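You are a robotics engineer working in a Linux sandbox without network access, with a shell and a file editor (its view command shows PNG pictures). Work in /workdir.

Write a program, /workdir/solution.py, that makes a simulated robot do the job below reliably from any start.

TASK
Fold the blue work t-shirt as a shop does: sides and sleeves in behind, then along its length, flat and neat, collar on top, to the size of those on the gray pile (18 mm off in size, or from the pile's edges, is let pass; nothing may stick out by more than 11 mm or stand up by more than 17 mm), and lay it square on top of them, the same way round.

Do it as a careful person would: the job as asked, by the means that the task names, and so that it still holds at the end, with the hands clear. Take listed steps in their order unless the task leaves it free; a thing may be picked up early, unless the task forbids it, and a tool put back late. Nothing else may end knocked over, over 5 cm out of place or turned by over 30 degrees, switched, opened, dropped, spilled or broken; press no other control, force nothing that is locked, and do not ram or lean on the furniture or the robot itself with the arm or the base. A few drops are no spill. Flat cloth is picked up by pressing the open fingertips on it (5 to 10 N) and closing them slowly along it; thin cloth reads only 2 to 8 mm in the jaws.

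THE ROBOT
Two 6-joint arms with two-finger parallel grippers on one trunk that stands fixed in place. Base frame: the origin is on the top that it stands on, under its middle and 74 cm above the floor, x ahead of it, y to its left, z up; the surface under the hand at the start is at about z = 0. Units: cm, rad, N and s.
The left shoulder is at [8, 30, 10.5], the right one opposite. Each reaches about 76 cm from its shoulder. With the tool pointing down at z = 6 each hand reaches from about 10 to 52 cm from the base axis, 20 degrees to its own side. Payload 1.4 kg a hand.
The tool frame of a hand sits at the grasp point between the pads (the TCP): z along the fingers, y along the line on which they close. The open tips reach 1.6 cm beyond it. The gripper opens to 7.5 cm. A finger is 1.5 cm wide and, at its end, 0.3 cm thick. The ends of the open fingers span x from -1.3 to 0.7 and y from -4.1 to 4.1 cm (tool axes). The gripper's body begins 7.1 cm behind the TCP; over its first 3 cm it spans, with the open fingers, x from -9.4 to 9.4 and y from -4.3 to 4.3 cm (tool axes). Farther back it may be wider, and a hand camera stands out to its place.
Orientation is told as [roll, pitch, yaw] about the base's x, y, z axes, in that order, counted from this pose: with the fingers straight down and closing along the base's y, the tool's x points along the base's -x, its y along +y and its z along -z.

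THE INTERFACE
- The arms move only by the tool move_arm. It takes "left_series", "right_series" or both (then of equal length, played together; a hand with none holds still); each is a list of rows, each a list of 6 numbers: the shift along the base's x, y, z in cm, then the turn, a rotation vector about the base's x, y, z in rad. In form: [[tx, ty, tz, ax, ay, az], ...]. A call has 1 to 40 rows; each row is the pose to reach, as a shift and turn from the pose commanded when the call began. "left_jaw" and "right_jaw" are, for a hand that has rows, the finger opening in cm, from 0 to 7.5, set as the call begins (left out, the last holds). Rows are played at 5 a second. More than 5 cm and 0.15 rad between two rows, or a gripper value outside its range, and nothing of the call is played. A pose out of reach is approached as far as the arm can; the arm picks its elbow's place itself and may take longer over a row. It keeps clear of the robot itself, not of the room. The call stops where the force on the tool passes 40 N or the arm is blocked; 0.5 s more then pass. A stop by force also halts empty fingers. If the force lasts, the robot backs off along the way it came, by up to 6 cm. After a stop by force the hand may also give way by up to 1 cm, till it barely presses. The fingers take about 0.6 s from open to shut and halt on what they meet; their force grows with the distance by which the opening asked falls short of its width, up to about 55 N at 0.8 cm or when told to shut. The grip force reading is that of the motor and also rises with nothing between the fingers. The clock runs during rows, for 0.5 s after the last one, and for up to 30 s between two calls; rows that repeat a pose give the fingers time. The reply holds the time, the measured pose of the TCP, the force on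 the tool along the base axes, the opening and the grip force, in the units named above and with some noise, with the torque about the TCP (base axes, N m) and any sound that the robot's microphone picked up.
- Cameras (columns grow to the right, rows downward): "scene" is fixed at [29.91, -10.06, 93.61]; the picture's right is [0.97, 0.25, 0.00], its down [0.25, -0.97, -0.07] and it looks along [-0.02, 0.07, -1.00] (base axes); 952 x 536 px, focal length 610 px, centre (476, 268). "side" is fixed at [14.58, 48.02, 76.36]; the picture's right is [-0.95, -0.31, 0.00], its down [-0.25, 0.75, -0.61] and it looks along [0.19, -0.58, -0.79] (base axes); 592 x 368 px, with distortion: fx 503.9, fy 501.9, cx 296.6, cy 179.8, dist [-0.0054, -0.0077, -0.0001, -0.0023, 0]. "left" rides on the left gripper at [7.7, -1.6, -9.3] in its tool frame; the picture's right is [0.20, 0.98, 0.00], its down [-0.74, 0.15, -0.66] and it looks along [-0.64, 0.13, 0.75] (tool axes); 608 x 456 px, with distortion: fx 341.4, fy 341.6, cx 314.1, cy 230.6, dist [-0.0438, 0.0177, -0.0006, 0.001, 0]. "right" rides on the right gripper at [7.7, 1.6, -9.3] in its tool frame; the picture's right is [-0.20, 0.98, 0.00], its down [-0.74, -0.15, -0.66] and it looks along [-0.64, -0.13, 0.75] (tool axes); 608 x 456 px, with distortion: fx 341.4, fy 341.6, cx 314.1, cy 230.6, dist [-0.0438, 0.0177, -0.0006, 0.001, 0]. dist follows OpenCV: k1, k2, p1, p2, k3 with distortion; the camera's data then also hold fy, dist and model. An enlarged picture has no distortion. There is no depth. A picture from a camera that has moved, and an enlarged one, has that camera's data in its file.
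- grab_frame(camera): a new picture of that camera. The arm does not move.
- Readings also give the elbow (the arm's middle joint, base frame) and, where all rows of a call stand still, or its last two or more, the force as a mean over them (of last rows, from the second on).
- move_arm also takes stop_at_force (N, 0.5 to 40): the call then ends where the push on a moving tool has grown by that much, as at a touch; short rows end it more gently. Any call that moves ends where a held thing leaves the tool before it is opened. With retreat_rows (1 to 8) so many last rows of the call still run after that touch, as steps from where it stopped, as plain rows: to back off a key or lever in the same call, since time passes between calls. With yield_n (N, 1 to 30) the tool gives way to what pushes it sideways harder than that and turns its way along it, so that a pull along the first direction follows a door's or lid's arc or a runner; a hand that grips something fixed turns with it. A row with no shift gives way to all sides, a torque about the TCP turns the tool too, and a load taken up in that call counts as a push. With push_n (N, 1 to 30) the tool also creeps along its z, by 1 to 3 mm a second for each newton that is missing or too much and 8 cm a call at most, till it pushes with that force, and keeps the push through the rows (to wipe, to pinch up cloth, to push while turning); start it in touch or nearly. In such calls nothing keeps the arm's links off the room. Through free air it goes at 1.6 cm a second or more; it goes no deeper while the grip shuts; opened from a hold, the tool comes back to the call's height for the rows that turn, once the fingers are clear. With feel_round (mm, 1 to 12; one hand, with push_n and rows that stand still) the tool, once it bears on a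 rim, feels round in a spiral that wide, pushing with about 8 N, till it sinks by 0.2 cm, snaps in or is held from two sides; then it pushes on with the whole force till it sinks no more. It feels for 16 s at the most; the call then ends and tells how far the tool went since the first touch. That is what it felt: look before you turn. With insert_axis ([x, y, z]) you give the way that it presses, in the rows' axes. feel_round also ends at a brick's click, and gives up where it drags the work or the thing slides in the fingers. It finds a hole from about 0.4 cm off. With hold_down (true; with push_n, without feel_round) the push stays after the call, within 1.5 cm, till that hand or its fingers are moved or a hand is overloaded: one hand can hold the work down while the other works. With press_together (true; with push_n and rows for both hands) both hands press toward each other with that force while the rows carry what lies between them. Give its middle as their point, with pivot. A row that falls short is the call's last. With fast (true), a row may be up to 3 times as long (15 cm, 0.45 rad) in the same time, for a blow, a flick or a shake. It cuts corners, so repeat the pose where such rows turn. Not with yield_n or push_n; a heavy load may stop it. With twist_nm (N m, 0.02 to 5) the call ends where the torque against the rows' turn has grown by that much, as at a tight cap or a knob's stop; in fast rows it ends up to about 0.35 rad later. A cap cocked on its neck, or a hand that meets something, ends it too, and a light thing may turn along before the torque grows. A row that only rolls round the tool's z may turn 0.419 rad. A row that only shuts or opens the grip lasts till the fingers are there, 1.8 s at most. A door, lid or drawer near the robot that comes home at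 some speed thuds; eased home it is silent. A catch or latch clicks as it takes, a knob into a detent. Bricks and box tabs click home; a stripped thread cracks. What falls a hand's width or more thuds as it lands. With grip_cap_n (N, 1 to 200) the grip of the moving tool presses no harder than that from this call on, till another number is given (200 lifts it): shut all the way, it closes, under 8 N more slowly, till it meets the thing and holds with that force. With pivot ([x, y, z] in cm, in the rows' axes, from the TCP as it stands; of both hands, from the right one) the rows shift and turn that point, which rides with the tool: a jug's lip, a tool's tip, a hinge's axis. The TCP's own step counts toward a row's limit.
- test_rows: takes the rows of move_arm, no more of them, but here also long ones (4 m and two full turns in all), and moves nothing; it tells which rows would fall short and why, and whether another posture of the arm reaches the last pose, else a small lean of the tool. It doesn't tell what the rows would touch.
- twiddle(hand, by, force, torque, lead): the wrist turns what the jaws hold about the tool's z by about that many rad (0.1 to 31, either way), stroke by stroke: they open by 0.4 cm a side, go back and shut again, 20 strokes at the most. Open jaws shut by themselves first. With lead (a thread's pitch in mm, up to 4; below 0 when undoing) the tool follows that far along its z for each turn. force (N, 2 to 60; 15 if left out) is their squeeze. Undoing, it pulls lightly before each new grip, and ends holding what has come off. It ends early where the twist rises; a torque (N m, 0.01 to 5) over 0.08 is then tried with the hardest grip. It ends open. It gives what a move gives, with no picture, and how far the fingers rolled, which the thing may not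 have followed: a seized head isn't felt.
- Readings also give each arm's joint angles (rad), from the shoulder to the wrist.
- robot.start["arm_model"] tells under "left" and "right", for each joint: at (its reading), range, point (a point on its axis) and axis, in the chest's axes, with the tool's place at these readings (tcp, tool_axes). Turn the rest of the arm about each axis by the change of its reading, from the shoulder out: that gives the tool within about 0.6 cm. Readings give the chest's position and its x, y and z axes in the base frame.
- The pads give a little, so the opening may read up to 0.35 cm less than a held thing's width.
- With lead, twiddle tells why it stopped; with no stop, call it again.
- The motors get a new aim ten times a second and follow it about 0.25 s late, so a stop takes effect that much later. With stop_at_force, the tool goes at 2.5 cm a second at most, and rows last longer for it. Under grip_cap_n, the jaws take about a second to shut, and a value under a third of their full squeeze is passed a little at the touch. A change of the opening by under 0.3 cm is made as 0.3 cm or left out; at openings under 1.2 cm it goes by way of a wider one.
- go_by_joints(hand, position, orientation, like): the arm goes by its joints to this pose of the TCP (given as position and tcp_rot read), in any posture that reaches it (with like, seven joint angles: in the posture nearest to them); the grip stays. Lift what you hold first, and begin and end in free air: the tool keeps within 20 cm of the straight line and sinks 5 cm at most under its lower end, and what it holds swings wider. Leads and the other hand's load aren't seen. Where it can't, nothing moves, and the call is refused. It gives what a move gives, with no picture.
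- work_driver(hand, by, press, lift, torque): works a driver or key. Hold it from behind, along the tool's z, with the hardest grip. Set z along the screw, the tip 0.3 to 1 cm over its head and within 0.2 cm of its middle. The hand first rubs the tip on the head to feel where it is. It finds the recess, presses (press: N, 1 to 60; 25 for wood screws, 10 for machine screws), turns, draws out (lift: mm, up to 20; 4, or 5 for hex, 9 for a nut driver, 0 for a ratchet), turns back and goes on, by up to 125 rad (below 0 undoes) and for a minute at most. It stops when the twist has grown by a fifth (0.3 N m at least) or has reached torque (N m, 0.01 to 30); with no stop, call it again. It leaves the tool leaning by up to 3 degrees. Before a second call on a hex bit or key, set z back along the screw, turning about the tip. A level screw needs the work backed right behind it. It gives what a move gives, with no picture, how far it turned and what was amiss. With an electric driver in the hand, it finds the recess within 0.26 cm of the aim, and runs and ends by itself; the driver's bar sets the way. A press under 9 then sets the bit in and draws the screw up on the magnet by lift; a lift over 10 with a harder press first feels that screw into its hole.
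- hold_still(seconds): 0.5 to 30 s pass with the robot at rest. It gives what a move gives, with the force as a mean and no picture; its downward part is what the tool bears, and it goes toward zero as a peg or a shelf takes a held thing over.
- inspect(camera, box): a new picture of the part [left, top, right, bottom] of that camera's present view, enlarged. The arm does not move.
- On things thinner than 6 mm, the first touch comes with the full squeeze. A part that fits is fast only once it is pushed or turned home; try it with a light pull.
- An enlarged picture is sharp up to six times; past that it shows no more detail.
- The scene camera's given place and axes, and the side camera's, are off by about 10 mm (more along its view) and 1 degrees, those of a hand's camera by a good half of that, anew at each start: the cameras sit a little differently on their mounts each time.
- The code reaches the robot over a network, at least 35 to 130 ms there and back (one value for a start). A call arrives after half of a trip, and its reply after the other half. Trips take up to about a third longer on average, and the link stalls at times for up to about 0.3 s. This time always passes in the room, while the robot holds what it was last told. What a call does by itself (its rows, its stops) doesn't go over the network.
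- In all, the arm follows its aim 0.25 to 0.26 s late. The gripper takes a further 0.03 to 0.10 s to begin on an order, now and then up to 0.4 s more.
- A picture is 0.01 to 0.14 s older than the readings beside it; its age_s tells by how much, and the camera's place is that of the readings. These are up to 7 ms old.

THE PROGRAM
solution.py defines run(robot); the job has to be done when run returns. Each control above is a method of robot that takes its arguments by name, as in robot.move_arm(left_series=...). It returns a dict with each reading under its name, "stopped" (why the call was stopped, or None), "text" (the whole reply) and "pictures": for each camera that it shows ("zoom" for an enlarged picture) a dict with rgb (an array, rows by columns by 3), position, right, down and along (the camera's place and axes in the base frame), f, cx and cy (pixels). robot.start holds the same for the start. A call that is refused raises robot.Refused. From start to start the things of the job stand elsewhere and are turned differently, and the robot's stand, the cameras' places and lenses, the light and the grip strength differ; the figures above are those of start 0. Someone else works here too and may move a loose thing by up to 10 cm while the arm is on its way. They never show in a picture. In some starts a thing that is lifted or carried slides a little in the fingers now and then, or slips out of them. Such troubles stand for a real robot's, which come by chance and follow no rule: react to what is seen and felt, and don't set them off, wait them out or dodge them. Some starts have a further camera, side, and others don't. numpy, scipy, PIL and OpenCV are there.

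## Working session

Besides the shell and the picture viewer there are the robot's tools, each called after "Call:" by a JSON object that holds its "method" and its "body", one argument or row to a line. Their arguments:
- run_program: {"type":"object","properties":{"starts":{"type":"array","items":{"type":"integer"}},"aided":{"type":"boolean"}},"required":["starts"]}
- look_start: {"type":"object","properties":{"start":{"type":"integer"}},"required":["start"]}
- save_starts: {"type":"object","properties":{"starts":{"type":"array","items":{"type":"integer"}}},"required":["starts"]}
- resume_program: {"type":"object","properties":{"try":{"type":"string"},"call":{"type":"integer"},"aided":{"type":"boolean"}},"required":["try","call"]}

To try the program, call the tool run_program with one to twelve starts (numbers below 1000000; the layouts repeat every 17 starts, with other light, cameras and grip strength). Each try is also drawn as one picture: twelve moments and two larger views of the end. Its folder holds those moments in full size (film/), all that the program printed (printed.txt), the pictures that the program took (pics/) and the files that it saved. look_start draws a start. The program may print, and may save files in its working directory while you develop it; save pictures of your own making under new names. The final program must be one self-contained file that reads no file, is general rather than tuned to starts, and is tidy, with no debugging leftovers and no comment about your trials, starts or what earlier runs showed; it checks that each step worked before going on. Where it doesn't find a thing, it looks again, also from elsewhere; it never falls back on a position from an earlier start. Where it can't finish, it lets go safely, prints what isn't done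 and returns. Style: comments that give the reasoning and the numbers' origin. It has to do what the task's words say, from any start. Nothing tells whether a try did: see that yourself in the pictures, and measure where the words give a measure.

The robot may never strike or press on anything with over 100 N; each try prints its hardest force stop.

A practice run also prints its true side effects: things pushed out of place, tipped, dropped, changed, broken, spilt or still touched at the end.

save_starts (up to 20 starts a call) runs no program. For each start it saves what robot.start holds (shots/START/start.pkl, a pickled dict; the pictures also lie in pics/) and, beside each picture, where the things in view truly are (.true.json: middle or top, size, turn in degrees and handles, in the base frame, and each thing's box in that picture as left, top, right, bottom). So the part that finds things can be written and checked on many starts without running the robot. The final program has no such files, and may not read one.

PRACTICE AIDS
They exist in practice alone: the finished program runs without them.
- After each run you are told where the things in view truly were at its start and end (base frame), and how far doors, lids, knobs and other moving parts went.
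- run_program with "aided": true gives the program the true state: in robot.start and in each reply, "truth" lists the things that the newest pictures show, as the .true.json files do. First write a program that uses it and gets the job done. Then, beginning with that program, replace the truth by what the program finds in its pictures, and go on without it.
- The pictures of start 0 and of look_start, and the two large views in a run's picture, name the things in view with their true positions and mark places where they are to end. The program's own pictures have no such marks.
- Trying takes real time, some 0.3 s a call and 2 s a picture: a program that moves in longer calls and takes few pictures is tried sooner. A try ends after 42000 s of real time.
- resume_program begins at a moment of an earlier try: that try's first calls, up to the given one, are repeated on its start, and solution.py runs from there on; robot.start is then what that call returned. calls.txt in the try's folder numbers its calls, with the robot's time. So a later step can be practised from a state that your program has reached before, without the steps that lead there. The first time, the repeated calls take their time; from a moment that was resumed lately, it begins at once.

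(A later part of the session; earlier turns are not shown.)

View /workdir/pics/m0.png

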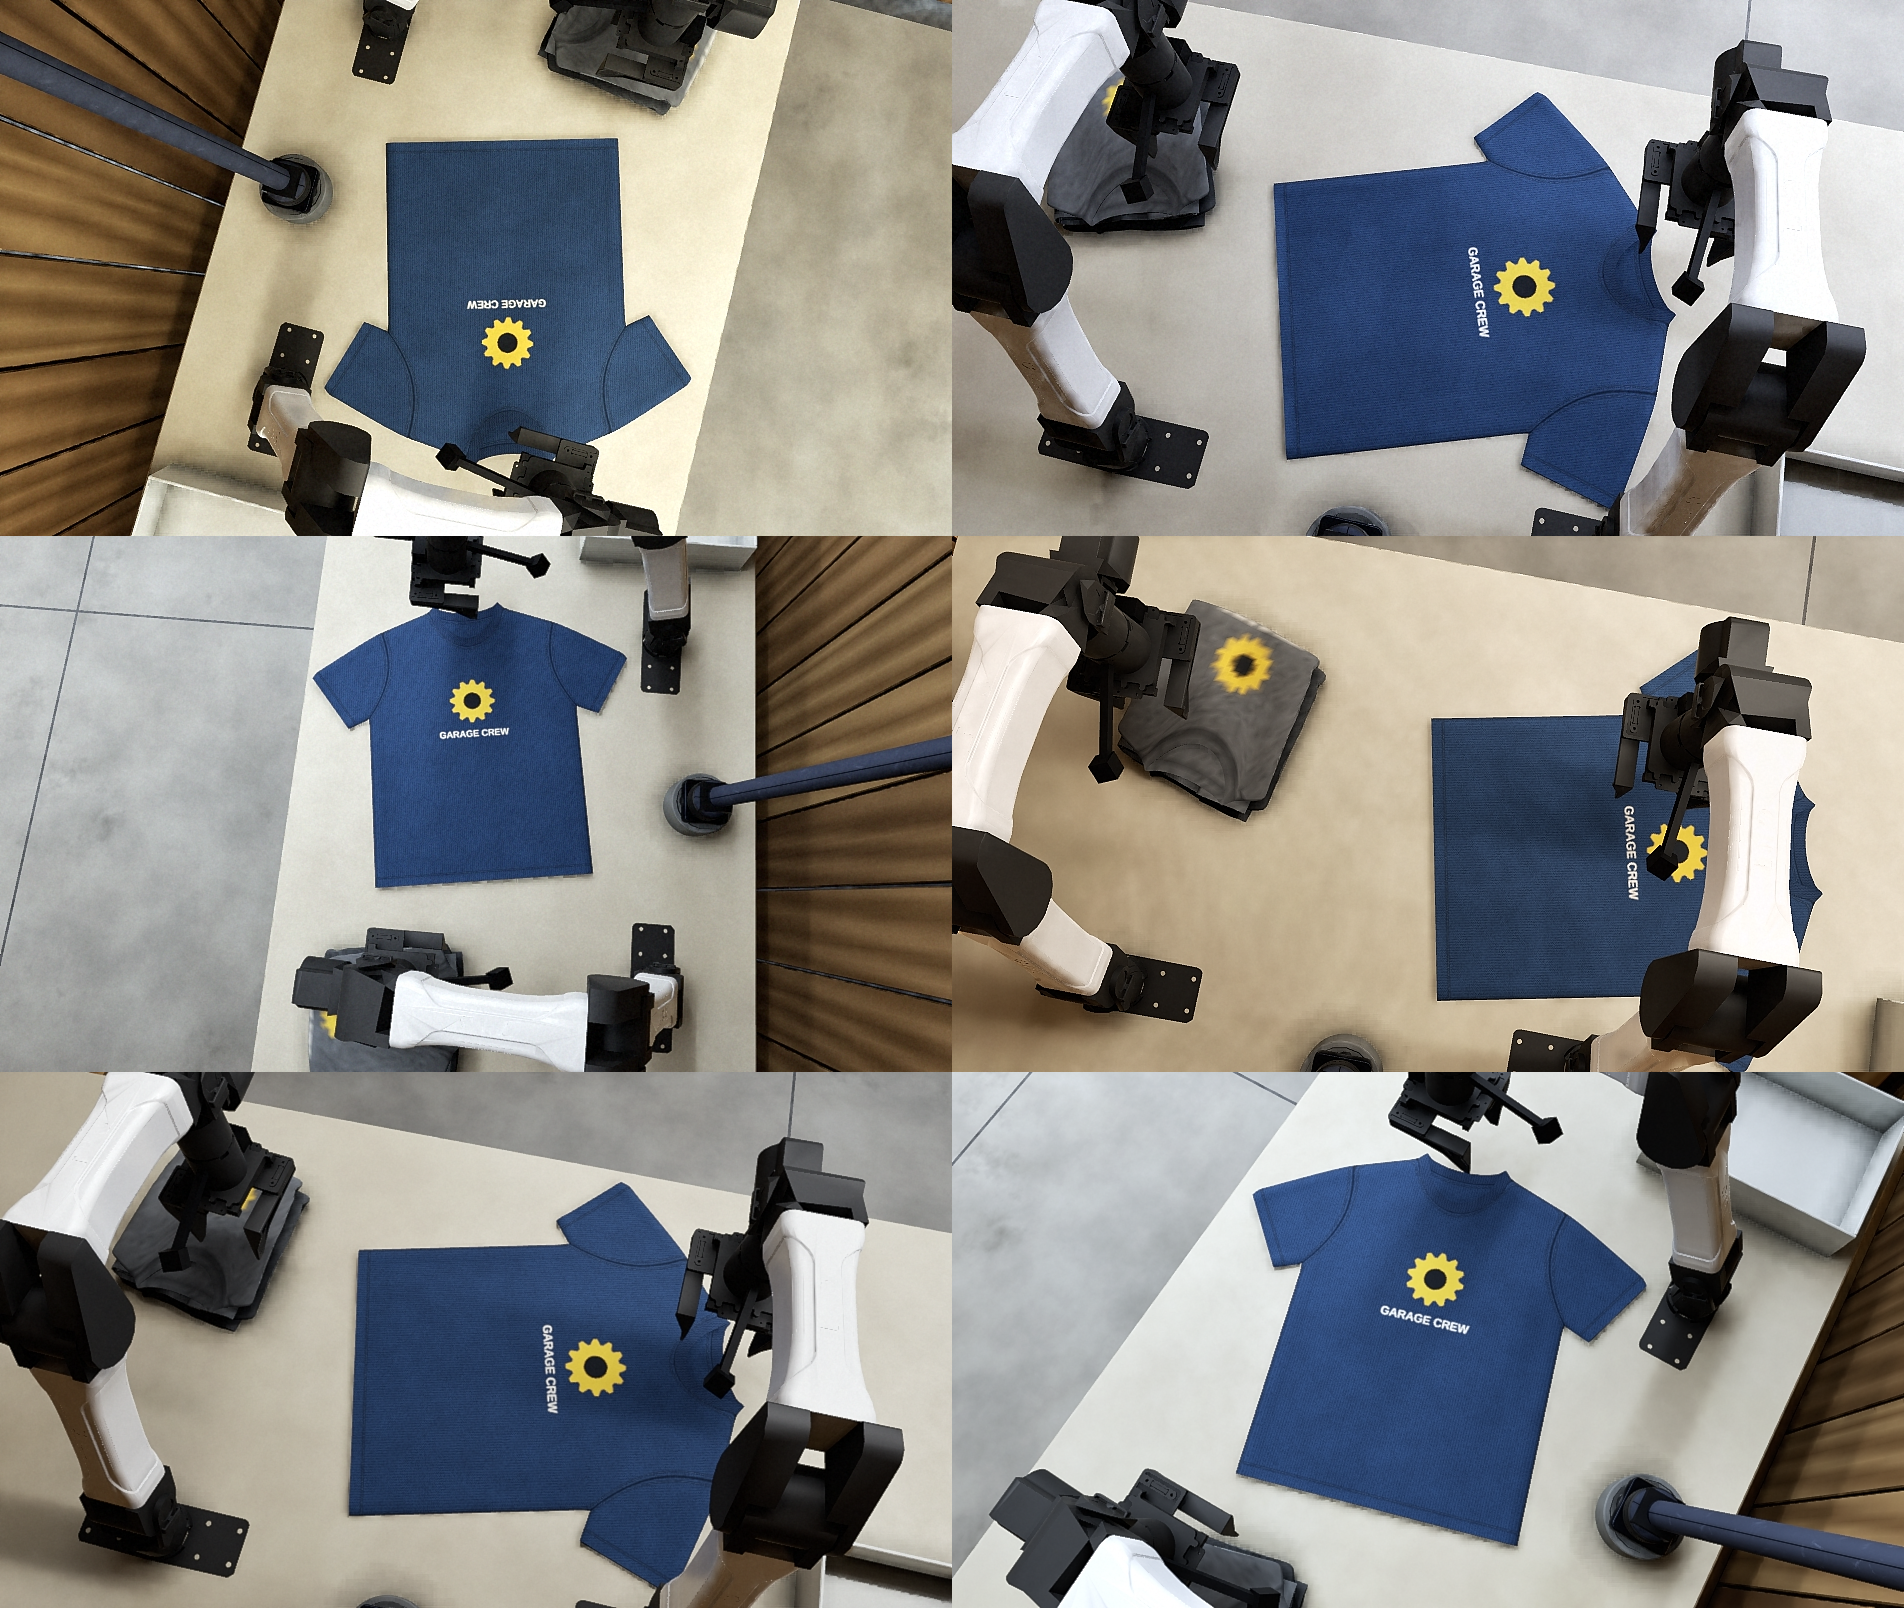

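View /workdir/pics/m1.png

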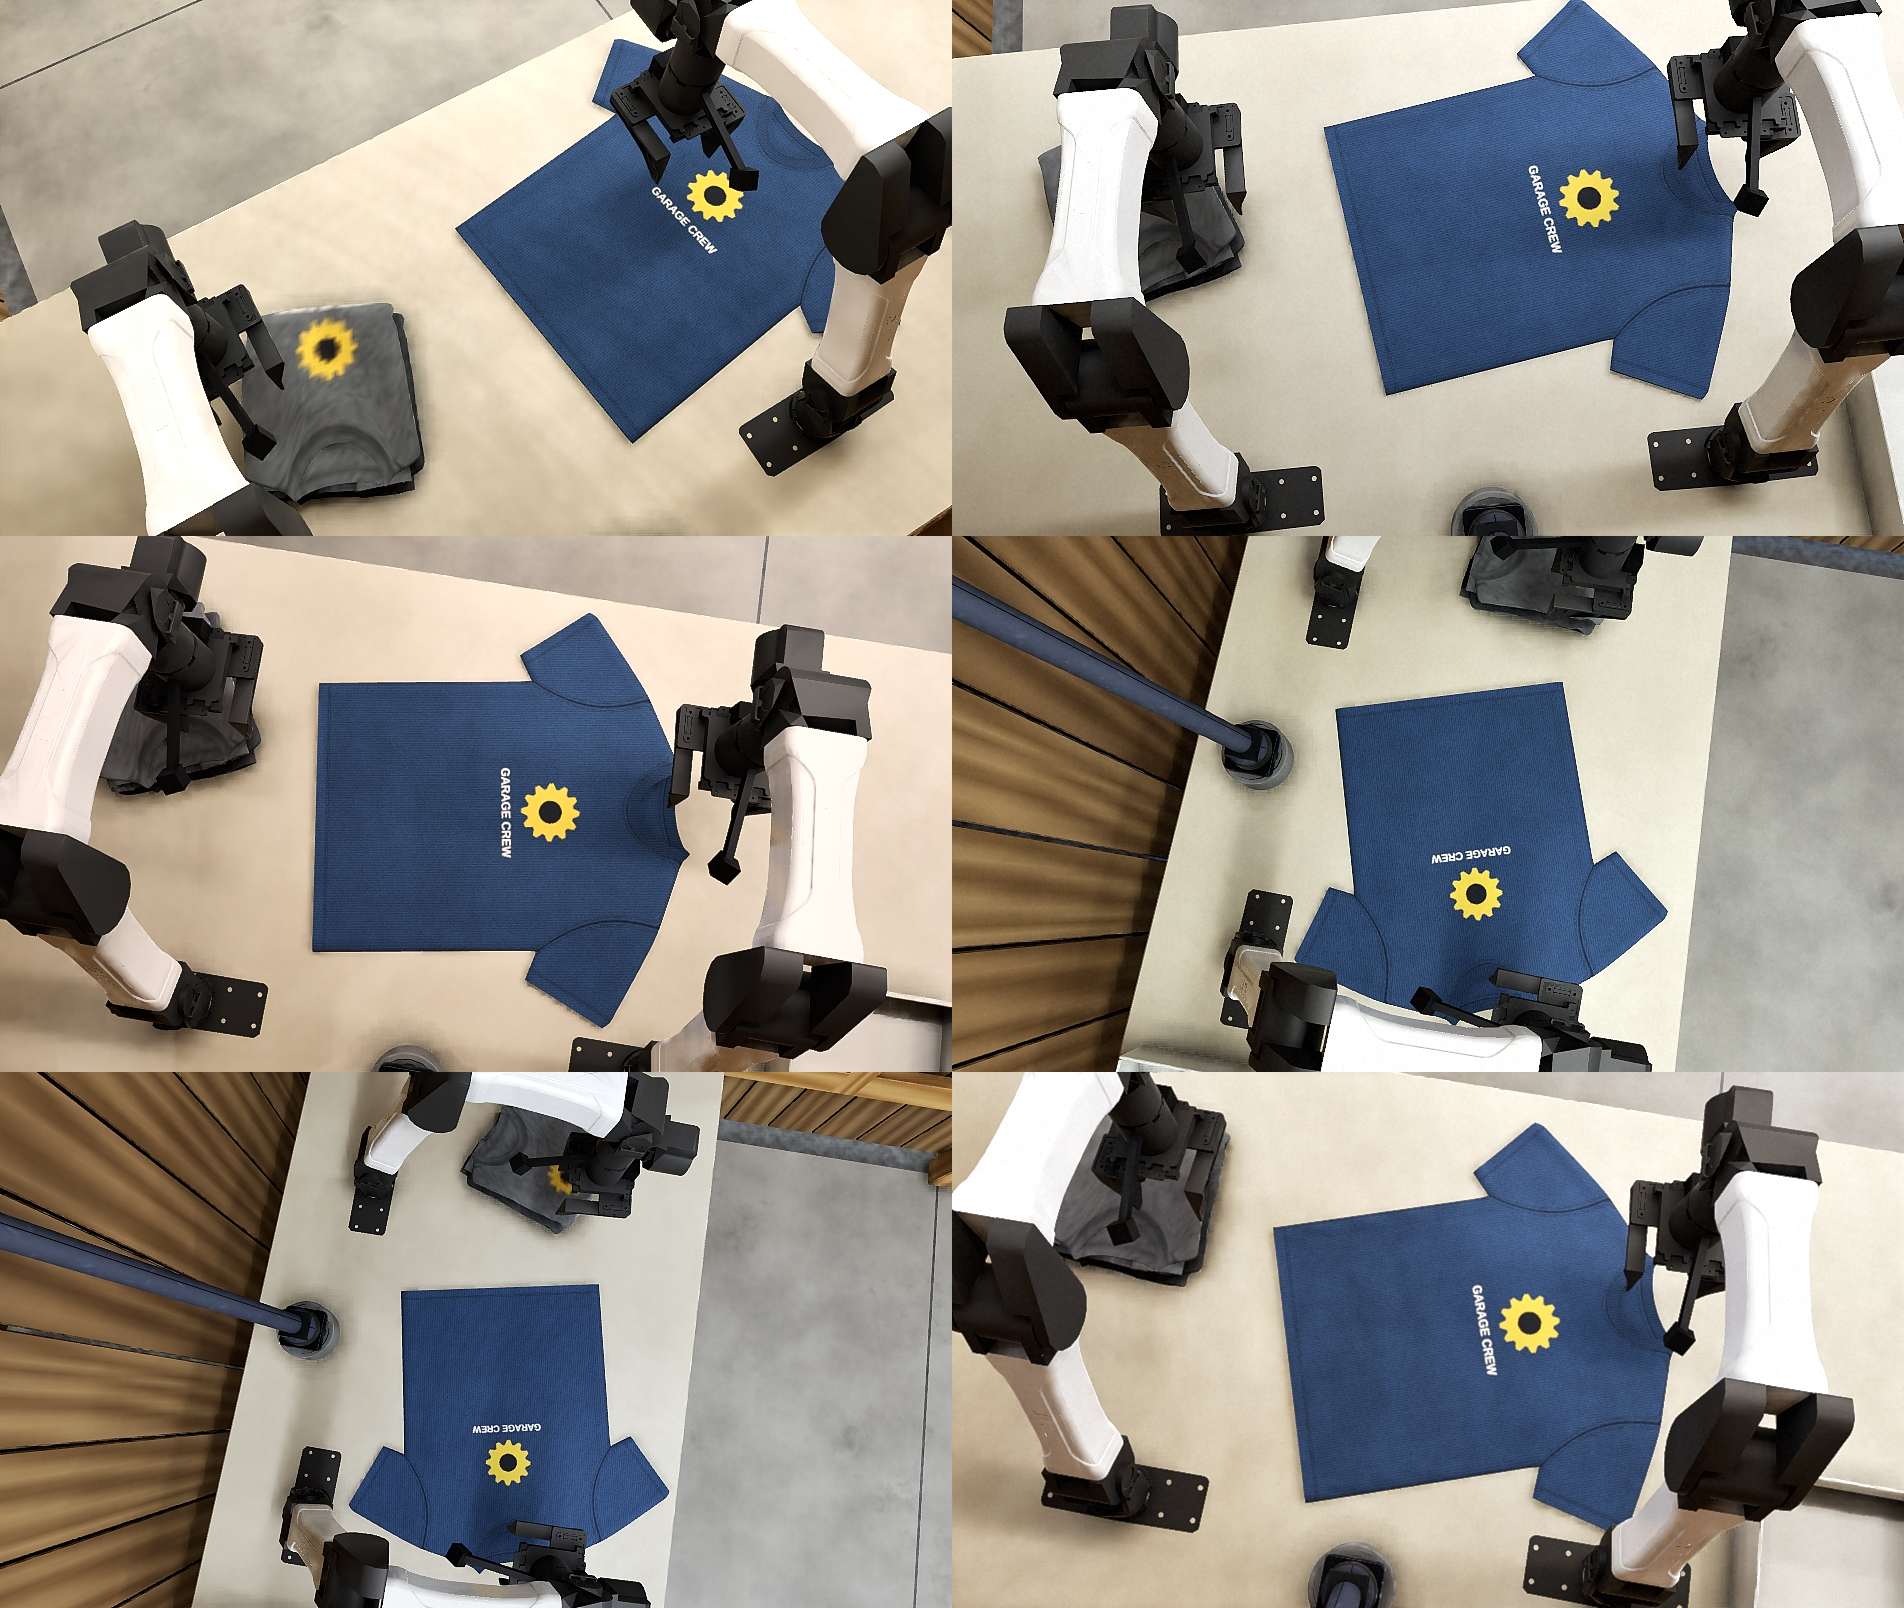

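View /workdir/pics/m2.png

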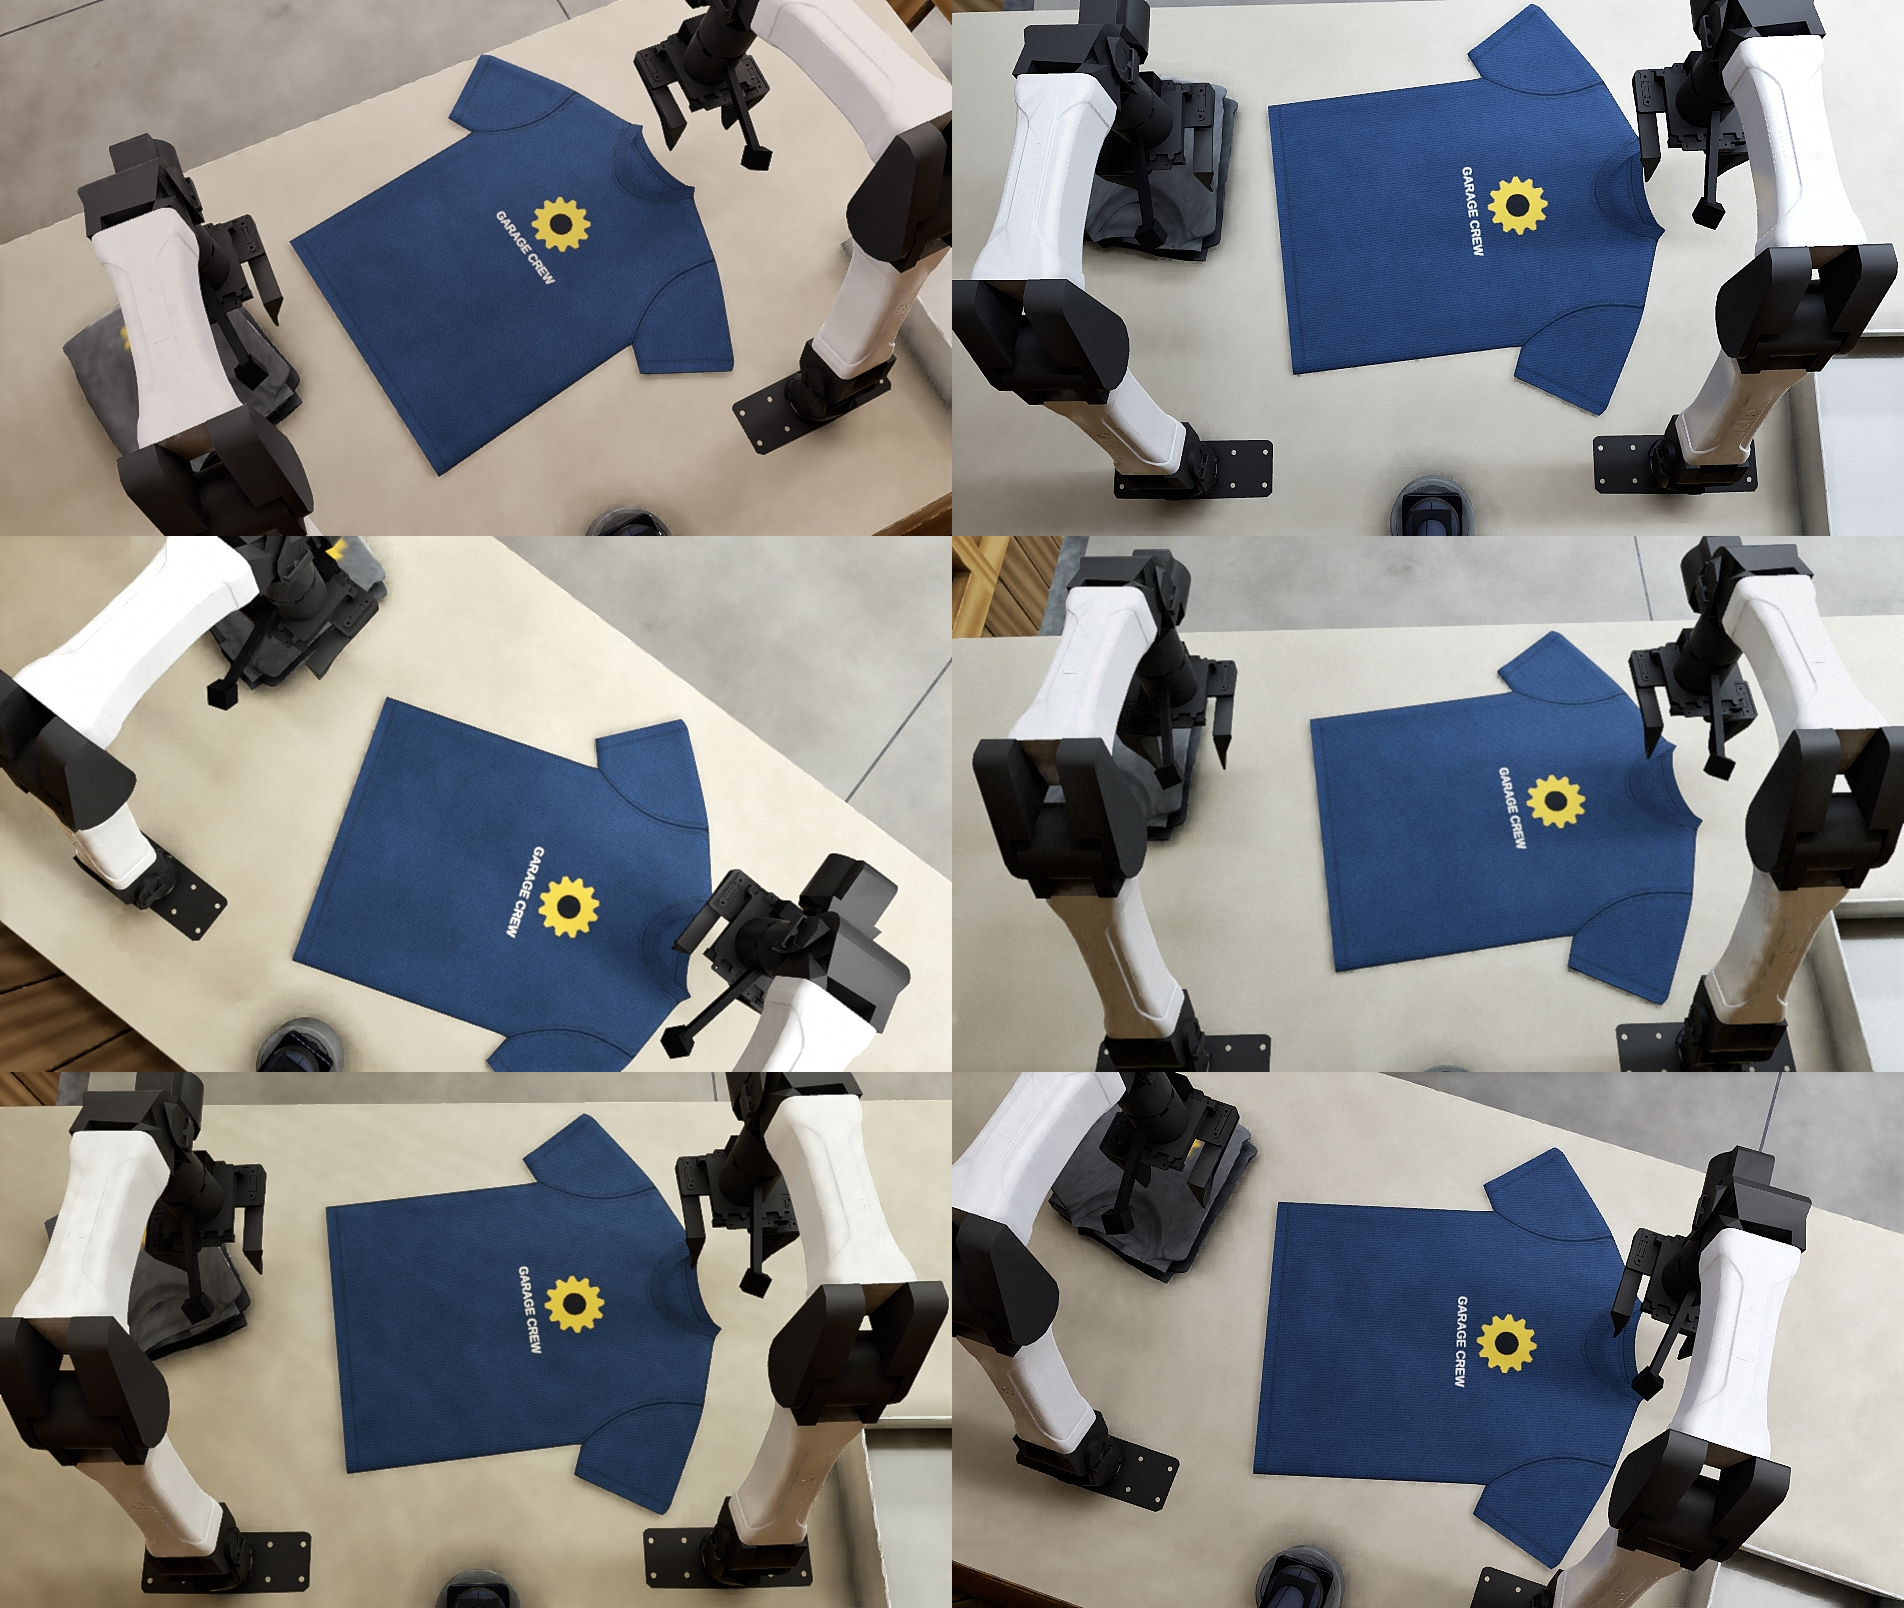

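```bash
cd /workdir; which gcc g++ cc clang tcc rustc; python3 -c "
import numpy, scipy, cv2, PIL; print(numpy.__version__, scipy.__version__, cv2.__version__, PIL.__version__)
for m in ['matplotlib','numba','torch','skimage','sklearn']:
    try: __import__(m); print(m,'ok')
    except Exception as e: print(m,'no')
"
mkdir -p dev; cat > dev/kin.py <<'E'
import numpy as np, pickle
from scipy.spatial.transform import Rotation as Rot
from scipy.optimize import least_squares
R0=np.diag([-1.,1,-1])
st=pickle.load(open('/workdir/shots/0/start.pkl','rb'))
def fk(h,q,st=st):
    m=st['arm_model'][h]
    p=np.array(m['tcp']);R=np.array(m['tool_axes']).T
    for i in range(6,-1,-1):
        a=np.array(m['axis'][i]);
        if not a.any(): continue
        r=Rot.from_rotvec(a/np.linalg.norm(a)*(q[i]-m['at'][i])).as_matrix();c=np.array(m['point'][i])
        p=c+r@(p-c);R=r@R
    return p+np.array(st['chest position']),R
def ik(h,p,R,q0=None):
    m=st['arm_model'][h];idx=[0,1,3,4,5,6]
    rg=np.array(m['range'])[idx]
    q=np.array(m['at'] if q0 is None else q0)
    def f(x):
        q[idx]=x;pp,RR=fk(h,q)
        return np.r_[pp-p,20*Rot.from_matrix(RR@R.T).as_rotvec()]
    s=least_squares(f,q[idx].copy(),bounds=(rg[:,0],rg[:,1]))
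    q[idx]=s.x
    return q,np.linalg.norm(s.fun)
if __name__=='__main__':
    print(fk('left',st['left_joint angles']))
    print(Rot.from_euler('xyz',st['left_tcp_rot']).as_matrix()@R0)
    for z in [1.6,6,15,25,35,45]:
      for roll in [0,90]:
        out=[]
        for tilt in [-20,0,15,30,45,60,75]:
            R=Rot.from_euler('y',-tilt,degrees=True).as_matrix()@Rot.from_euler('z',roll,degrees=True).as_matrix()@R0
            ok=[r for r in range(4,82,2) if ik('right',np.array([6+r,-30,z]),R)[1]<0.1]
            out.append((tilt,ok[0],ok[-1]) if ok else (tilt,None))
        print(z,roll,out)
E
time python3 dev/kin.py
python3 -c "
import pickle,numpy as np
for s in range(20):
    d=pickle.load(open(f'shots/{s}/start.pkl','rb'))
    p=d['pictures']['scene'];q=d['pictures'].get('side')
    print(s,p['position'],p['along'],p['f'],p['rgb'].shape,p.get('dist'),'| side',q and q['position'],q and q['rgb'].shape,d['chest position'],d['arm_model']['left']['point'][0])
"
```

```text
2.3.5 1.16.1 4.12.0 12.3.0
matplotlib no
numba no
torch no
skimage no
sklearn no
(array([39.70366709, 29.66158768, 11.68900823]), array([[-9.99903631e-01,  6.63615330e-05, -1.44516528e-02],
       [ 7.00733884e-05,  9.99998876e-01, -3.71410638e-03],
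       [ 1.44510688e-02, -3.71655359e-03, -9.99902503e-01]]))
[[-9.99902002e-01 -4.19985650e-05 -1.39994797e-02]
 [ 0.00000000e+00  9.99995500e-01 -2.99999550e-03]
 [ 1.39995427e-02 -2.99970151e-03 -9.99897502e-01]]
1.6 0 [(-20, 4, 34), (0, 4, 46), (15, 4, 52), (30, 6, 60), (45, 14, 66), (60, 26, 70), (75, 34, 74)]
1.6 90 [(-20, 4, 38), (0, 4, 50), (15, 4, 56), (30, 4, 64), (45, 4, 68), (60, 4, 74), (75, 4, 76)]
6 0 [(-20, 4, 30), (0, 4, 44), (15, 4, 50), (30, 4, 58), (45, 10, 64), (60, 18, 70), (75, 30, 74)]
6 90 [(-20, 4, 32), (0, 4, 48), (15, 4, 56), (30, 8, 62), (45, 12, 68), (60, 4, 72), (75, 4, 76)]
15 0 [(-20, None), (0, 10, 34), (15, 8, 46), (30, 6, 54), (45, 4, 60), (60, 12, 68), (75, 20, 72)]
15 90 [(-20, None), (0, 14, 38), (15, 10, 50), (30, 12, 58), (45, 14, 64), (60, 16, 70), (75, 16, 74)]
25 0 [(-20, None), (0, None), (15, None), (30, 14, 44), (45, 8, 54), (60, 4, 62), (75, 6, 68)]
25 90 [(-20, None), (0, None), (15, 28, 32), (30, 16, 50), (45, 16, 58), (60, 16, 66), (75, 18, 72)]
35 0 [(-20, None), (0, None), (15, None), (30, None), (45, 18, 42), (60, 8, 52), (75, 4, 62)]
35 90 [(-20, None), (0, None), (15, None), (30, None), (45, 20, 48), (60, 18, 58), (75, 4, 66)]
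45 0 [(-20, None), (0, None), (15, None), (30, None), (45, None), (60, 26, 30), (75, 8, 48)]
45 90 [(-20, None), (0, None), (15, None), (30, None), (45, None), (60, 22, 44), (75, 8, 56)]
0 [ 29.91 -10.06  93.61] [-0.0176  0.0677 -0.9975] 609.7 (536, 952, 3) None | side [14.58 48.02 76.36] (368, 592, 3) [0.01, -0.01, 10.51] [6.0, 30.0, -4.09]
1 [ 6.06 -8.49 91.22] [ 0.3015  0.0675 -0.9511] 736.3 (536, 952, 3) None | side [-7.8 49.6 65.4] (368, 592, 3) [0.01, 0.0, 10.51] [6.0, 30.0, -4.09]
2 [34.05 17.81 91.91] [ 0.0135 -0.1651 -0.9862] 552.5 (536, 952, 3) None | side [-10.14  61.53 103.66] (368, 592, 3) [-0.0, 0.0, 10.51] [6.0, 30.0, -4.09]
3 [22.83 -6.17 96.11] [ 0.1255  0.0231 -0.9918] 736.3 (536, 952, 3) None | side [   8.83 -107.32  126.58] (368, 592, 3) [-0.0, -0.0, 10.49] [6.0, 30.0, -4.09]
4 [ 3.72 -9.79 90.32] [ 0.34    0.0829 -0.9368] 736.3 (536, 952, 3) None | side [22.06 51.65 74.17] (368, 592, 3) [0.0, -0.0, 10.5] [6.0, 30.0, -4.09]
5 [21.78 16.41 92.5 ] [ 0.127  -0.2172 -0.9678] 724.6 (536, 952, 3) None | side [ 70.46 -38.35  67.05] (368, 592, 3) [-0.01, 0.0, 10.48] [6.0, 30.0, -4.09]
6 [15.06 13.59 94.23] [ 0.3103 -0.1753 -0.9343] 736.3 (536, 952, 3) None | side [66.09 50.08 65.15] (368, 592, 3) [-0.01, -0.0, 10.49] [6.0, 30.0, -4.09]
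7 [13.96  4.09 93.32] [ 0.1913 -0.0187 -0.9814] 736.3 (536, 952, 3) None | side [ 24.97  71.86 103.17] (368, 592, 3) [-0.01, 0.0, 10.51] [6.0, 30.0, -4.09]
8 [24.39 -5.7  94.17] [ 0.1285  0.0218 -0.9915] 699.2 (536, 952, 3) None | side [ -8.89 -49.49  64.83] (368, 592, 3) [-0.01, 0.01, 10.51] [6.0, 30.0, -4.09]
9 [ 29.3  -18.01  91.71] [-0.0284  0.1706 -0.9849] 617.6 (536, 952, 3) None | side [-4.15 44.65 72.21] (368, 592, 3) [0.01, -0.01, 10.52] [6.0, 30.0, -4.09]
10 [30.97 -8.54 93.65] [-0.0178  0.1262 -0.9918] 528.7 (536, 952, 3) None | side [92.32 -3.52 56.28] (368, 592, 3) [-0.01, 0.01, 10.51] [6.0, 30.0, -4.09]
11 [ 9.97 -6.43 92.61] [ 0.2415  0.0415 -0.9695] 736.3 (536, 952, 3) None | side [-10.04  49.4   64.26] (368, 592, 3) [0.01, 0.01, 10.49] [6.0, 30.0, -4.09]
12 [10.54 14.73 91.25] [ 0.2834 -0.131  -0.95  ] 736.3 (536, 952, 3) None | side [ 16.74 -45.43  78.58] (368, 592, 3) [-0.02, -0.01, 10.48] [6.0, 30.0, -4.09]
13 [14.21 -1.55 93.46] [ 0.1676  0.     -0.9859] 736.3 (536, 952, 3) None | side [ 11.11  64.76 107.43] (368, 592, 3) [-0.02, -0.0, 10.49] [6.0, 30.0, -4.09]
14 [34.35 -1.11 93.95] [ 0.0373  0.03   -0.9989] 705.6 (536, 952, 3) None | side [-7.08 47.79 67.77] (368, 592, 3) [0.0, 0.0, 10.48] [6.0, 30.0, -4.09]
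15 [-4.6   1.56 88.04] [ 0.4492 -0.0151 -0.8933] 736.3 (536, 952, 3) None | side [  8.29  69.39 103.43] (368, 592, 3) [0.02, -0.01, 10.5] [6.0, 30.0, -4.09]
16 [ 6.53  0.56 91.91] [ 0.2854 -0.0058 -0.9584] 736.3 (536, 952, 3) None | side [77.36 11.41 73.52] (368, 592, 3) [0.01, -0.02, 10.5] [6.0, 30.0, -4.09]
17 [14.91 -9.17 92.99] [ 0.201   0.0673 -0.9773] 736.3 (536, 952, 3) None | side [89.85 -6.53 59.66] (368, 592, 3) [0.01, 0.0, 10.51] [6.0, 30.0, -4.09]
18 [ 4.3  16.3  89.39] [ 0.3684 -0.1544 -0.9168] 736.3 (536, 952, 3) None | side [ 78.82 -35.61  60.18] (368, 592, 3) [0.0, -0.01, 10.51] [6.0, 30.0, -4.09]
19 [27.75 13.13 93.28] [-0.0286 -0.1297 -0.9911] 581.3 (536, 952, 3) None | side [-10.52  56.62  54.42] (368, 592, 3) [0.0, -0.0, 10.49] [6.0, 30.0, -4.09]which: no gcc in (/usr/local/sbin:/usr/local/bin:/usr/sbin:/usr/bin:/sbin:/bin)
which: no g++ in (/usr/local/sbin:/usr/local/bin:/usr/sbin:/usr/bin:/sbin:/bin)
which: no cc in (/usr/local/sbin:/usr/local/bin:/usr/sbin:/usr/bin:/sbin:/bin)
which: no clang in (/usr/local/sbin:/usr/local/bin:/usr/sbin:/usr/bin:/sbin:/bin)
which: no tcc in (/usr/local/sbin:/usr/local/bin:/usr/sbin:/usr/bin:/sbin:/bin)
which: no rustc in (/usr/local/sbin:/usr/local/bin:/usr/sbin:/usr/bin:/sbin:/bin)

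real	1m12.526s
user	1m12.467s
sys	0m0.120s
```

```bash
cd /workdir; cat > dev/base0.py <<'E'
import time, json, pickle
import numpy as np, cv2
from scipy.spatial.transform import Rotation as Rot
DOWN=np.diag([-1.,1,-1])
HANDS=('left','right')
BASE={'left':np.array([6.,30.]),'right':np.array([6.,-30.])}
def rz(a): return Rot.from_rotvec([0,0,a]).as_matrix()
def ry(a): return Rot.from_rotvec([0,a,0]).as_matrix()
def rx(a): return Rot.from_rotvec([a,0,0]).as_matrix()
rad=np.radians
def orient(yaw,tilt=0.,toward=0.):
    """tool yawed, then leaned so that the fingers point toward heading `toward`"""
    ax=np.array([np.sin(toward),-np.cos(toward),0])
    return Rot.from_rotvec(ax*tilt).as_matrix()@rz(yaw)@DOWN
def bearing(h,p): 
    d=np.asarray(p)[:2]-BASE[h]; return np.arctan2(d[1],d[0])
def ik(h,p,R):
    W=np.asarray(p,float)-R@np.array([4.4,0,16.5])
    d=W[:2]-BASE[h]; q0=np.arctan2(d[1],d[0]); r=np.hypot(*d)
    M=rz(-q0)@R
    z=M[:,2]
    side=np.arcsin(np.clip(z[1],-1,1)); pit=np.arctan2(z[0],-z[2])
    N=(ry(-pit)@rx(side)@DOWN).T@M
    roll=np.arctan2(N[1,0],N[0,0])
    u=r-2-7.4*np.sin(pit); v=W[2]-10.5+7.4*np.cos(pit)
    D=np.hypot(u,v); a,b=26.4,25.22
    Dc=min(D,a+b-1e-6)
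    q1=np.arctan2(u,v)-np.arccos(np.clip((a*a+Dc*Dc-b*b)/(2*a*Dc),-1,1))
    q2=np.pi-np.arccos(np.clip((a*a+b*b-Dc*Dc)/(2*a*b),-1,1))+0.2403
    q3=np.pi-pit-q1-q2
    q=np.array([q0,q1,q2,q3,side,roll])
    marg=min((a+b-D)/10,2.55-abs(q0),q1+1.53,2.05-q1,3.05-q2,1.535-abs(q3),1.53-abs(side),2.055-abs(roll))
    return q,marg
class Arms:
    def __init__(s,robot):
        s.r=robot; s.last=robot.start
        s.cmd={h:s.pose(h) for h in HANDS}
        s.t0=time.time(); s.n=0
    def pose(s,h):
        return np.array(s.last[h+'_position'],float),Rot.from_euler('xyz',s.last[h+'_tcp_rot']).as_matrix()@DOWN
    def show(s,tag,hands=HANDS):
        o=s.last
        print(f"[{s.n}] {tag} t={o['t']:.1f} real={time.time()-s.t0:.0f} stopped={o['stopped']}")
        for h in hands:
            p,R=s.pose(h)
            print('    ',h,'pos',p,'err',np.round(p-s.cmd[h][0],2),np.round(np.degrees(Rot.from_matrix(R@s.cmd[h][1].T).as_rotvec()),1),'F',o[h+'_ft_force'],'w',o[h+'_gripper_width'],'g',o[h+'_grasp_force'])
    def play(s,paths,jaw={},tag='',**kw):
        n=max(len(v) for v in paths.values())
        paths={h:list(v)+[v[-1]]*(n-len(v)) for h,v in paths.items()}
        for h,v in paths.items():
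            m=min(ik(h,*x)[1] for x in v)
            if m<0: print('   !! reach',h,round(m,3))
        for i in range(0,n,40):
            a=dict(kw)
            for h,v in paths.items():
                p0,R0=s.cmd[h]
                a[h+'_series']=[[float(x) for x in np.r_[p-p0,Rot.from_matrix(R@R0.T).as_rotvec()]] for p,R in v[i:i+40]]
                if h in jaw and i==0: a[h+'_jaw']=jaw[h]
            s.last=s.r.move_arm(**a); s.n+=1
            for h,v in paths.items(): s.cmd[h]=v[i:i+40][-1]
            s.show(tag,list(paths))
        return s.last
    def go(s,way,step=2.5,turn=0.12,hold=0,**kw):
        """way: hand -> list of (p,R) waypoints, same count"""
        paths={h:[] for h in way}; cur={h:s.cmd[h] for h in way}
        for k in range(max(len(v) for v in way.values())):
            nxt={}
            for h,v in way.items():
                p,R=v[min(k,len(v)-1)]
                nxt[h]=(np.array(p,float),cur[h][1] if R is None else R)
            rv={h:Rot.from_matrix(nxt[h][1]@cur[h][1].T).as_rotvec() for h in way}
            n=int(np.ceil(max(max(np.linalg.norm(nxt[h][0]-cur[h][0])/step,np.linalg.norm(rv[h])/turn,1e-3) for h in way)))
            for h in way:
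                for i in range(1,n+1):
                    paths[h].append((cur[h][0]+(nxt[h][0]-cur[h][0])*i/n,Rot.from_rotvec(rv[h]*i/n).as_matrix()@cur[h][1]))
            cur=nxt
        for h in way: paths[h]+=[paths[h][-1]]*hold
        return s.play(paths,**kw)
    def stay(s,hands,n,**kw):
        return s.play({h:[s.cmd[h]]*n for h in hands},**kw)
    def snap(s,*cams):
        out={}
        for c in cams:
            try: o=s.r.grab_frame(camera=c)
            except s.r.Refused as e: print('refused',e); continue
            s.n+=1; out[c]=o['pictures'][c]
            if 'truth' in o: s.truth=o['truth']
        if hasattr(s,'truth'):
            print('    truth',[{k:v for k,v in t.items() if k not in('box','name')} for t in s.truth if 'blue' in t['name']])
        return out
def shirt_frame(truth):
    t=[t for t in truth if 'blue' in t['name']][0]
    c=np.array(t['own_corners'])[:,:2]
    hem=(c[0]+c[1])/2; u=(c[0]-c[1]);u/=np.linalg.norm(u); v=np.array([u[1],-u[0]])
    return hem,u,v
def P(xy,z): return np.array([xy[0],xy[1],z],float)
E
cat > dev/e1.py <<'E'
def run(robot):
    A=Arms(robot)
    print(robot.start['truth'])
    hem,u,v=shirt_frame(robot.start['truth'])
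    g={'left':hem+u*10.75+v*2.0,'right':hem+u*10.75+v*45.0}
    yaw=np.arctan2(u[1],u[0])
    R={'left':orient(yaw-np.pi/2,rad(10),yaw-np.pi/2),'right':orient(yaw+np.pi/2,rad(10),yaw+np.pi/2)}
    o=A.go({h:[(P(g[h],8),R[h]),(P(g[h],4),None)] for h in HANDS},jaw={h:4.0 for h in HANDS},hold=2,tag='above')
    print(o['text']); print(o.keys(), o['pictures'].keys())
    A.snap('scene','left','right')
    for z in [3,2.5,2,1.5,1,0.5]:
        A.go({h:[(P(g[h],z),None)] for h in HANDS},hold=2,tag=f'z{z}')
    A.snap('left','right')
    o=A.stay(HANDS,6,jaw={h:0 for h in HANDS},tag='close')
    print(o['text'])
    A.snap('scene','left','right')
    A.go({h:[(P(g[h],8),None)] for h in HANDS},step=1.5,hold=2,tag='lift')
    A.snap('scene','side','left','right')
    R2={h:Rot.from_rotvec([0,-rad(20),0]).as_matrix()@R[h] for h in HANDS}
    A.go({h:[(P(g[h]-u*4,15),R2[h]),(P(g[h]-u*14,21),R2[h])] for h in HANDS},step=1.5,hold=2,tag='lift')
    A.snap('scene','side','left','right')
    A.go({h:[(P(g[h]-u*7,12),R2[h])] for h in HANDS},step=1.5,tag='lay')
    A.snap('scene','side')
    A.go({h:[(P(g[h]+u*2,3),R[h])] for h in HANDS},step=1.5,tag='lay')
    A.snap('scene','side')
    A.stay(HANDS,3,jaw={h:4 for h in HANDS},tag='open')
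    A.go({'left':[(P(g['left']-v*10,12),None)],'right':[(P(g['right']+v*10,12),None)]},tag='away')
    A.snap('scene','side','left','right')
E
cat dev/base0.py dev/e1.py > solution.py
python3 -c "
import sys; sys.path.insert(0,'dev')
from base0 import *
st=pickle.load(open('shots/0/start.pkl','rb'))
import kin
for q in [[0.3,0.5,0,1.2,1.0,1.2,0.7],st['right_joint angles']]:
  for h in HANDS:
    p,R=kin.fk(h,q); print(h,np.round(ik(h,p,R)[0],3))
"
```

```text
left [-0.301  0.503  1.2    0.997 -0.37  -0.701]
right [0.301 0.502 1.2   0.997 0.37  0.701]
left [-0.007  0.454  1.29   1.419 -0.004 -0.007]
right [0.007 0.454 1.29  1.419 0.004 0.007]
```

Call:
{"method": "run_program", "body": {
  "starts": [0],
  "aided": true
}}

```text
start 0: the program ran to its end; ended at 35 s after 38 calls; force stops 0; side effects: none; picture: runs/002_start0/film.png
truly, at the start (base frame, cm): blue work t-shirt middle [35.4, -9.2, 0.2], its own corners (two of the hem, then the upper outer ends) [[45.9, 20.8, 0.2], [10.8, 10.8, 0.3], [12.5, -28.9, 0.3], [65.3, -13.8, 0.3]], the middle of its top edge [41.6, -30.7, 0.2], 100% lying open; folded gray t-shirt middle [43.9, 37.5, 3.1], turned 80.0 degrees; folded gray t-shirt middle [43.0, 37.9, 1.0], turned 78.0 degrees; white wash tub middle [7.0, -56.0, 3.5], turned 90.0 degrees
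truly, at the end (base frame, cm): blue work t-shirt middle [35.8, -8.9, 0.5], its own corners (two of the hem, then the upper outer ends) [[37.2, 18.1, 0.2], [14.5, 12.3, 0.3], [15.3, -27.4, 0.2], [40.8, -19.6, 0.1]], the middle of its top edge [44.3, -29.6, 0.2], 81% lying open; folded gray t-shirt middle [43.9, 37.5, 3.1], turned 80.0 degrees; folded gray t-shirt middle [43.0, 37.9, 1.0], turned 78.0 degrees
5, 'neck': [43.7, -29.8, 1.0]}]
[22] lift t=25.9 real=468 stopped=None
     left pos [25.82 12.82 20.69] err [ 0.05 -0.17 -0.31] [-0.1  0.6 -0.3] F [0.6, -0.5, -1.0] w 0.39 g 14.1
     right pos [ 37.62 -28.18  20.94] err [ 0.07  0.19 -0.06] [0.1 0.4 0. ] F [1.0, 1.3, 0.6] w 0.3 g 25.1
    truth [{'centre': [29.8, -10.6, 7.7], 'corners': [[38.0, -32.7, 15.1], [27.6, 15.3, 15.4], [14.4, 12.3, 0.3], [14.3, -26.5, 0.3]], 'top_z': 20.1, 'own_corners': [[27.3, 15.4, 14.3], [14.4, 12.3, 0.3], [15.2, -27.4, 0.2], [38.8, -22.1, 3.5]], 'lies_open': 0.43, 'neck': [37.2, -31.4, 9.2]}]
[27] lay t=28.6 real=519 stopped=None
     left pos [32.34 14.72 12.29] err [-0.16 -0.18  0.29] [-0.4 -0.1 -0.1] F [0.1, -1.3, 0.9] w 0.39 g 14.6
     right pos [ 44.14 -26.42  12.22] err [-0.15  0.03  0.22] [0.4 0.2 0.2] F [-1.0, -1.1, 0.3] w 0.3 g 25.7
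    truth [{'centre': [33.5, -9.6, 2.9], 'corners': [[44.6, -31.2, 6.5], [34.2, 17.1, 7.1], [14.5, 12.3, 0.3], [15.2, -27.4, 0.2]], 'top_z': 11.8, 'own_corners': [[33.9, 17.3, 5.9], [14.5, 12.3, 0.3], [15.2, -27.4, 0.2], [40.9, -19.7, 0.1]], 'lies_open': 0.6, 'neck': [44.0, -29.8, 0.6]}]
[30] lay t=31.3 real=594 stopped=None
     left pos [41.23 17.36  3.16] err [ 0.07 -0.01  0.16] [-0.  -0.7  0. ] F [-3.2, 0.6, -1.7] w 0.39 g 14.2
     right pos [ 52.84 -24.01   3.21] err [-0.1  -0.03  0.21] [-0.1 -0.4  0.1] F [-8.3, -1.8, -2.2] w 0.3 g 24.9
    truth [{'centre': [35.8, -8.9, 0.5], 'corners': [[53.2, -26.5, 1.2], [41.6, 19.3, 0.5], [14.5, 12.3, 0.2], [15.3, -27.4, 0.2]], 'top_z': 2.8, 'own_corners': [[37.3, 18.1, 0.2], [14.5, 12.3, 0.2], [15.3, -27.4, 0.2], [40.9, -19.6, 0.1]], 'lies_open': 0.8, 'neck': [44.3, -29.6, 0.2]}]
[33] open t=33.0 real=633 stopped=None
     left pos [41.2  17.33  3.16] err [ 0.04 -0.04  0.16] [ 0.  -0.4 -0. ] F [-1.0, 1.1, -0.2] w 3.98 g 0.1
     right pos [ 52.98 -24.03   3.22] err [ 0.04 -0.05  0.22] [-0.1 -0.4  0.1] F [0.8, 0.5, 0.4] w 3.98 g 0.0
   !! reach right -0.367
[34] away t=34.5 real=655 stopped=None
     left pos [38.32 23.46  8.9 ] err [ 1.82 -2.98 -3.1 ] [ 0.3 -0.2  0.1] F [4.6, -0.5, 1.0] w 3.98 g 0.0
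     right pos [ 54.62 -28.85   7.38] err [ 0.86  5.3  -4.62] [ 0.1 -3.9 -0. ] F [7.3, 1.0, 1.9] w 3.98 g 0.1
    truth [{'centre': [35.8, -8.9, 0.5], 'corners': [[54.1, -25.1, 0.7], [42.8, 19.3, 0.2], [14.5, 12.3, 0.3], [15.3, -27.4, 0.2]], 'top_z': 2.1, 'own_corners': [[37.2, 18.1, 0.2], [14.5, 12.3, 0.3], [15.3, -27.4, 0.2], [40.8, -19.6, 0.1]], 'lies_open': 0.81, 'neck': [44.3, -29.6, 0.2]}]
```

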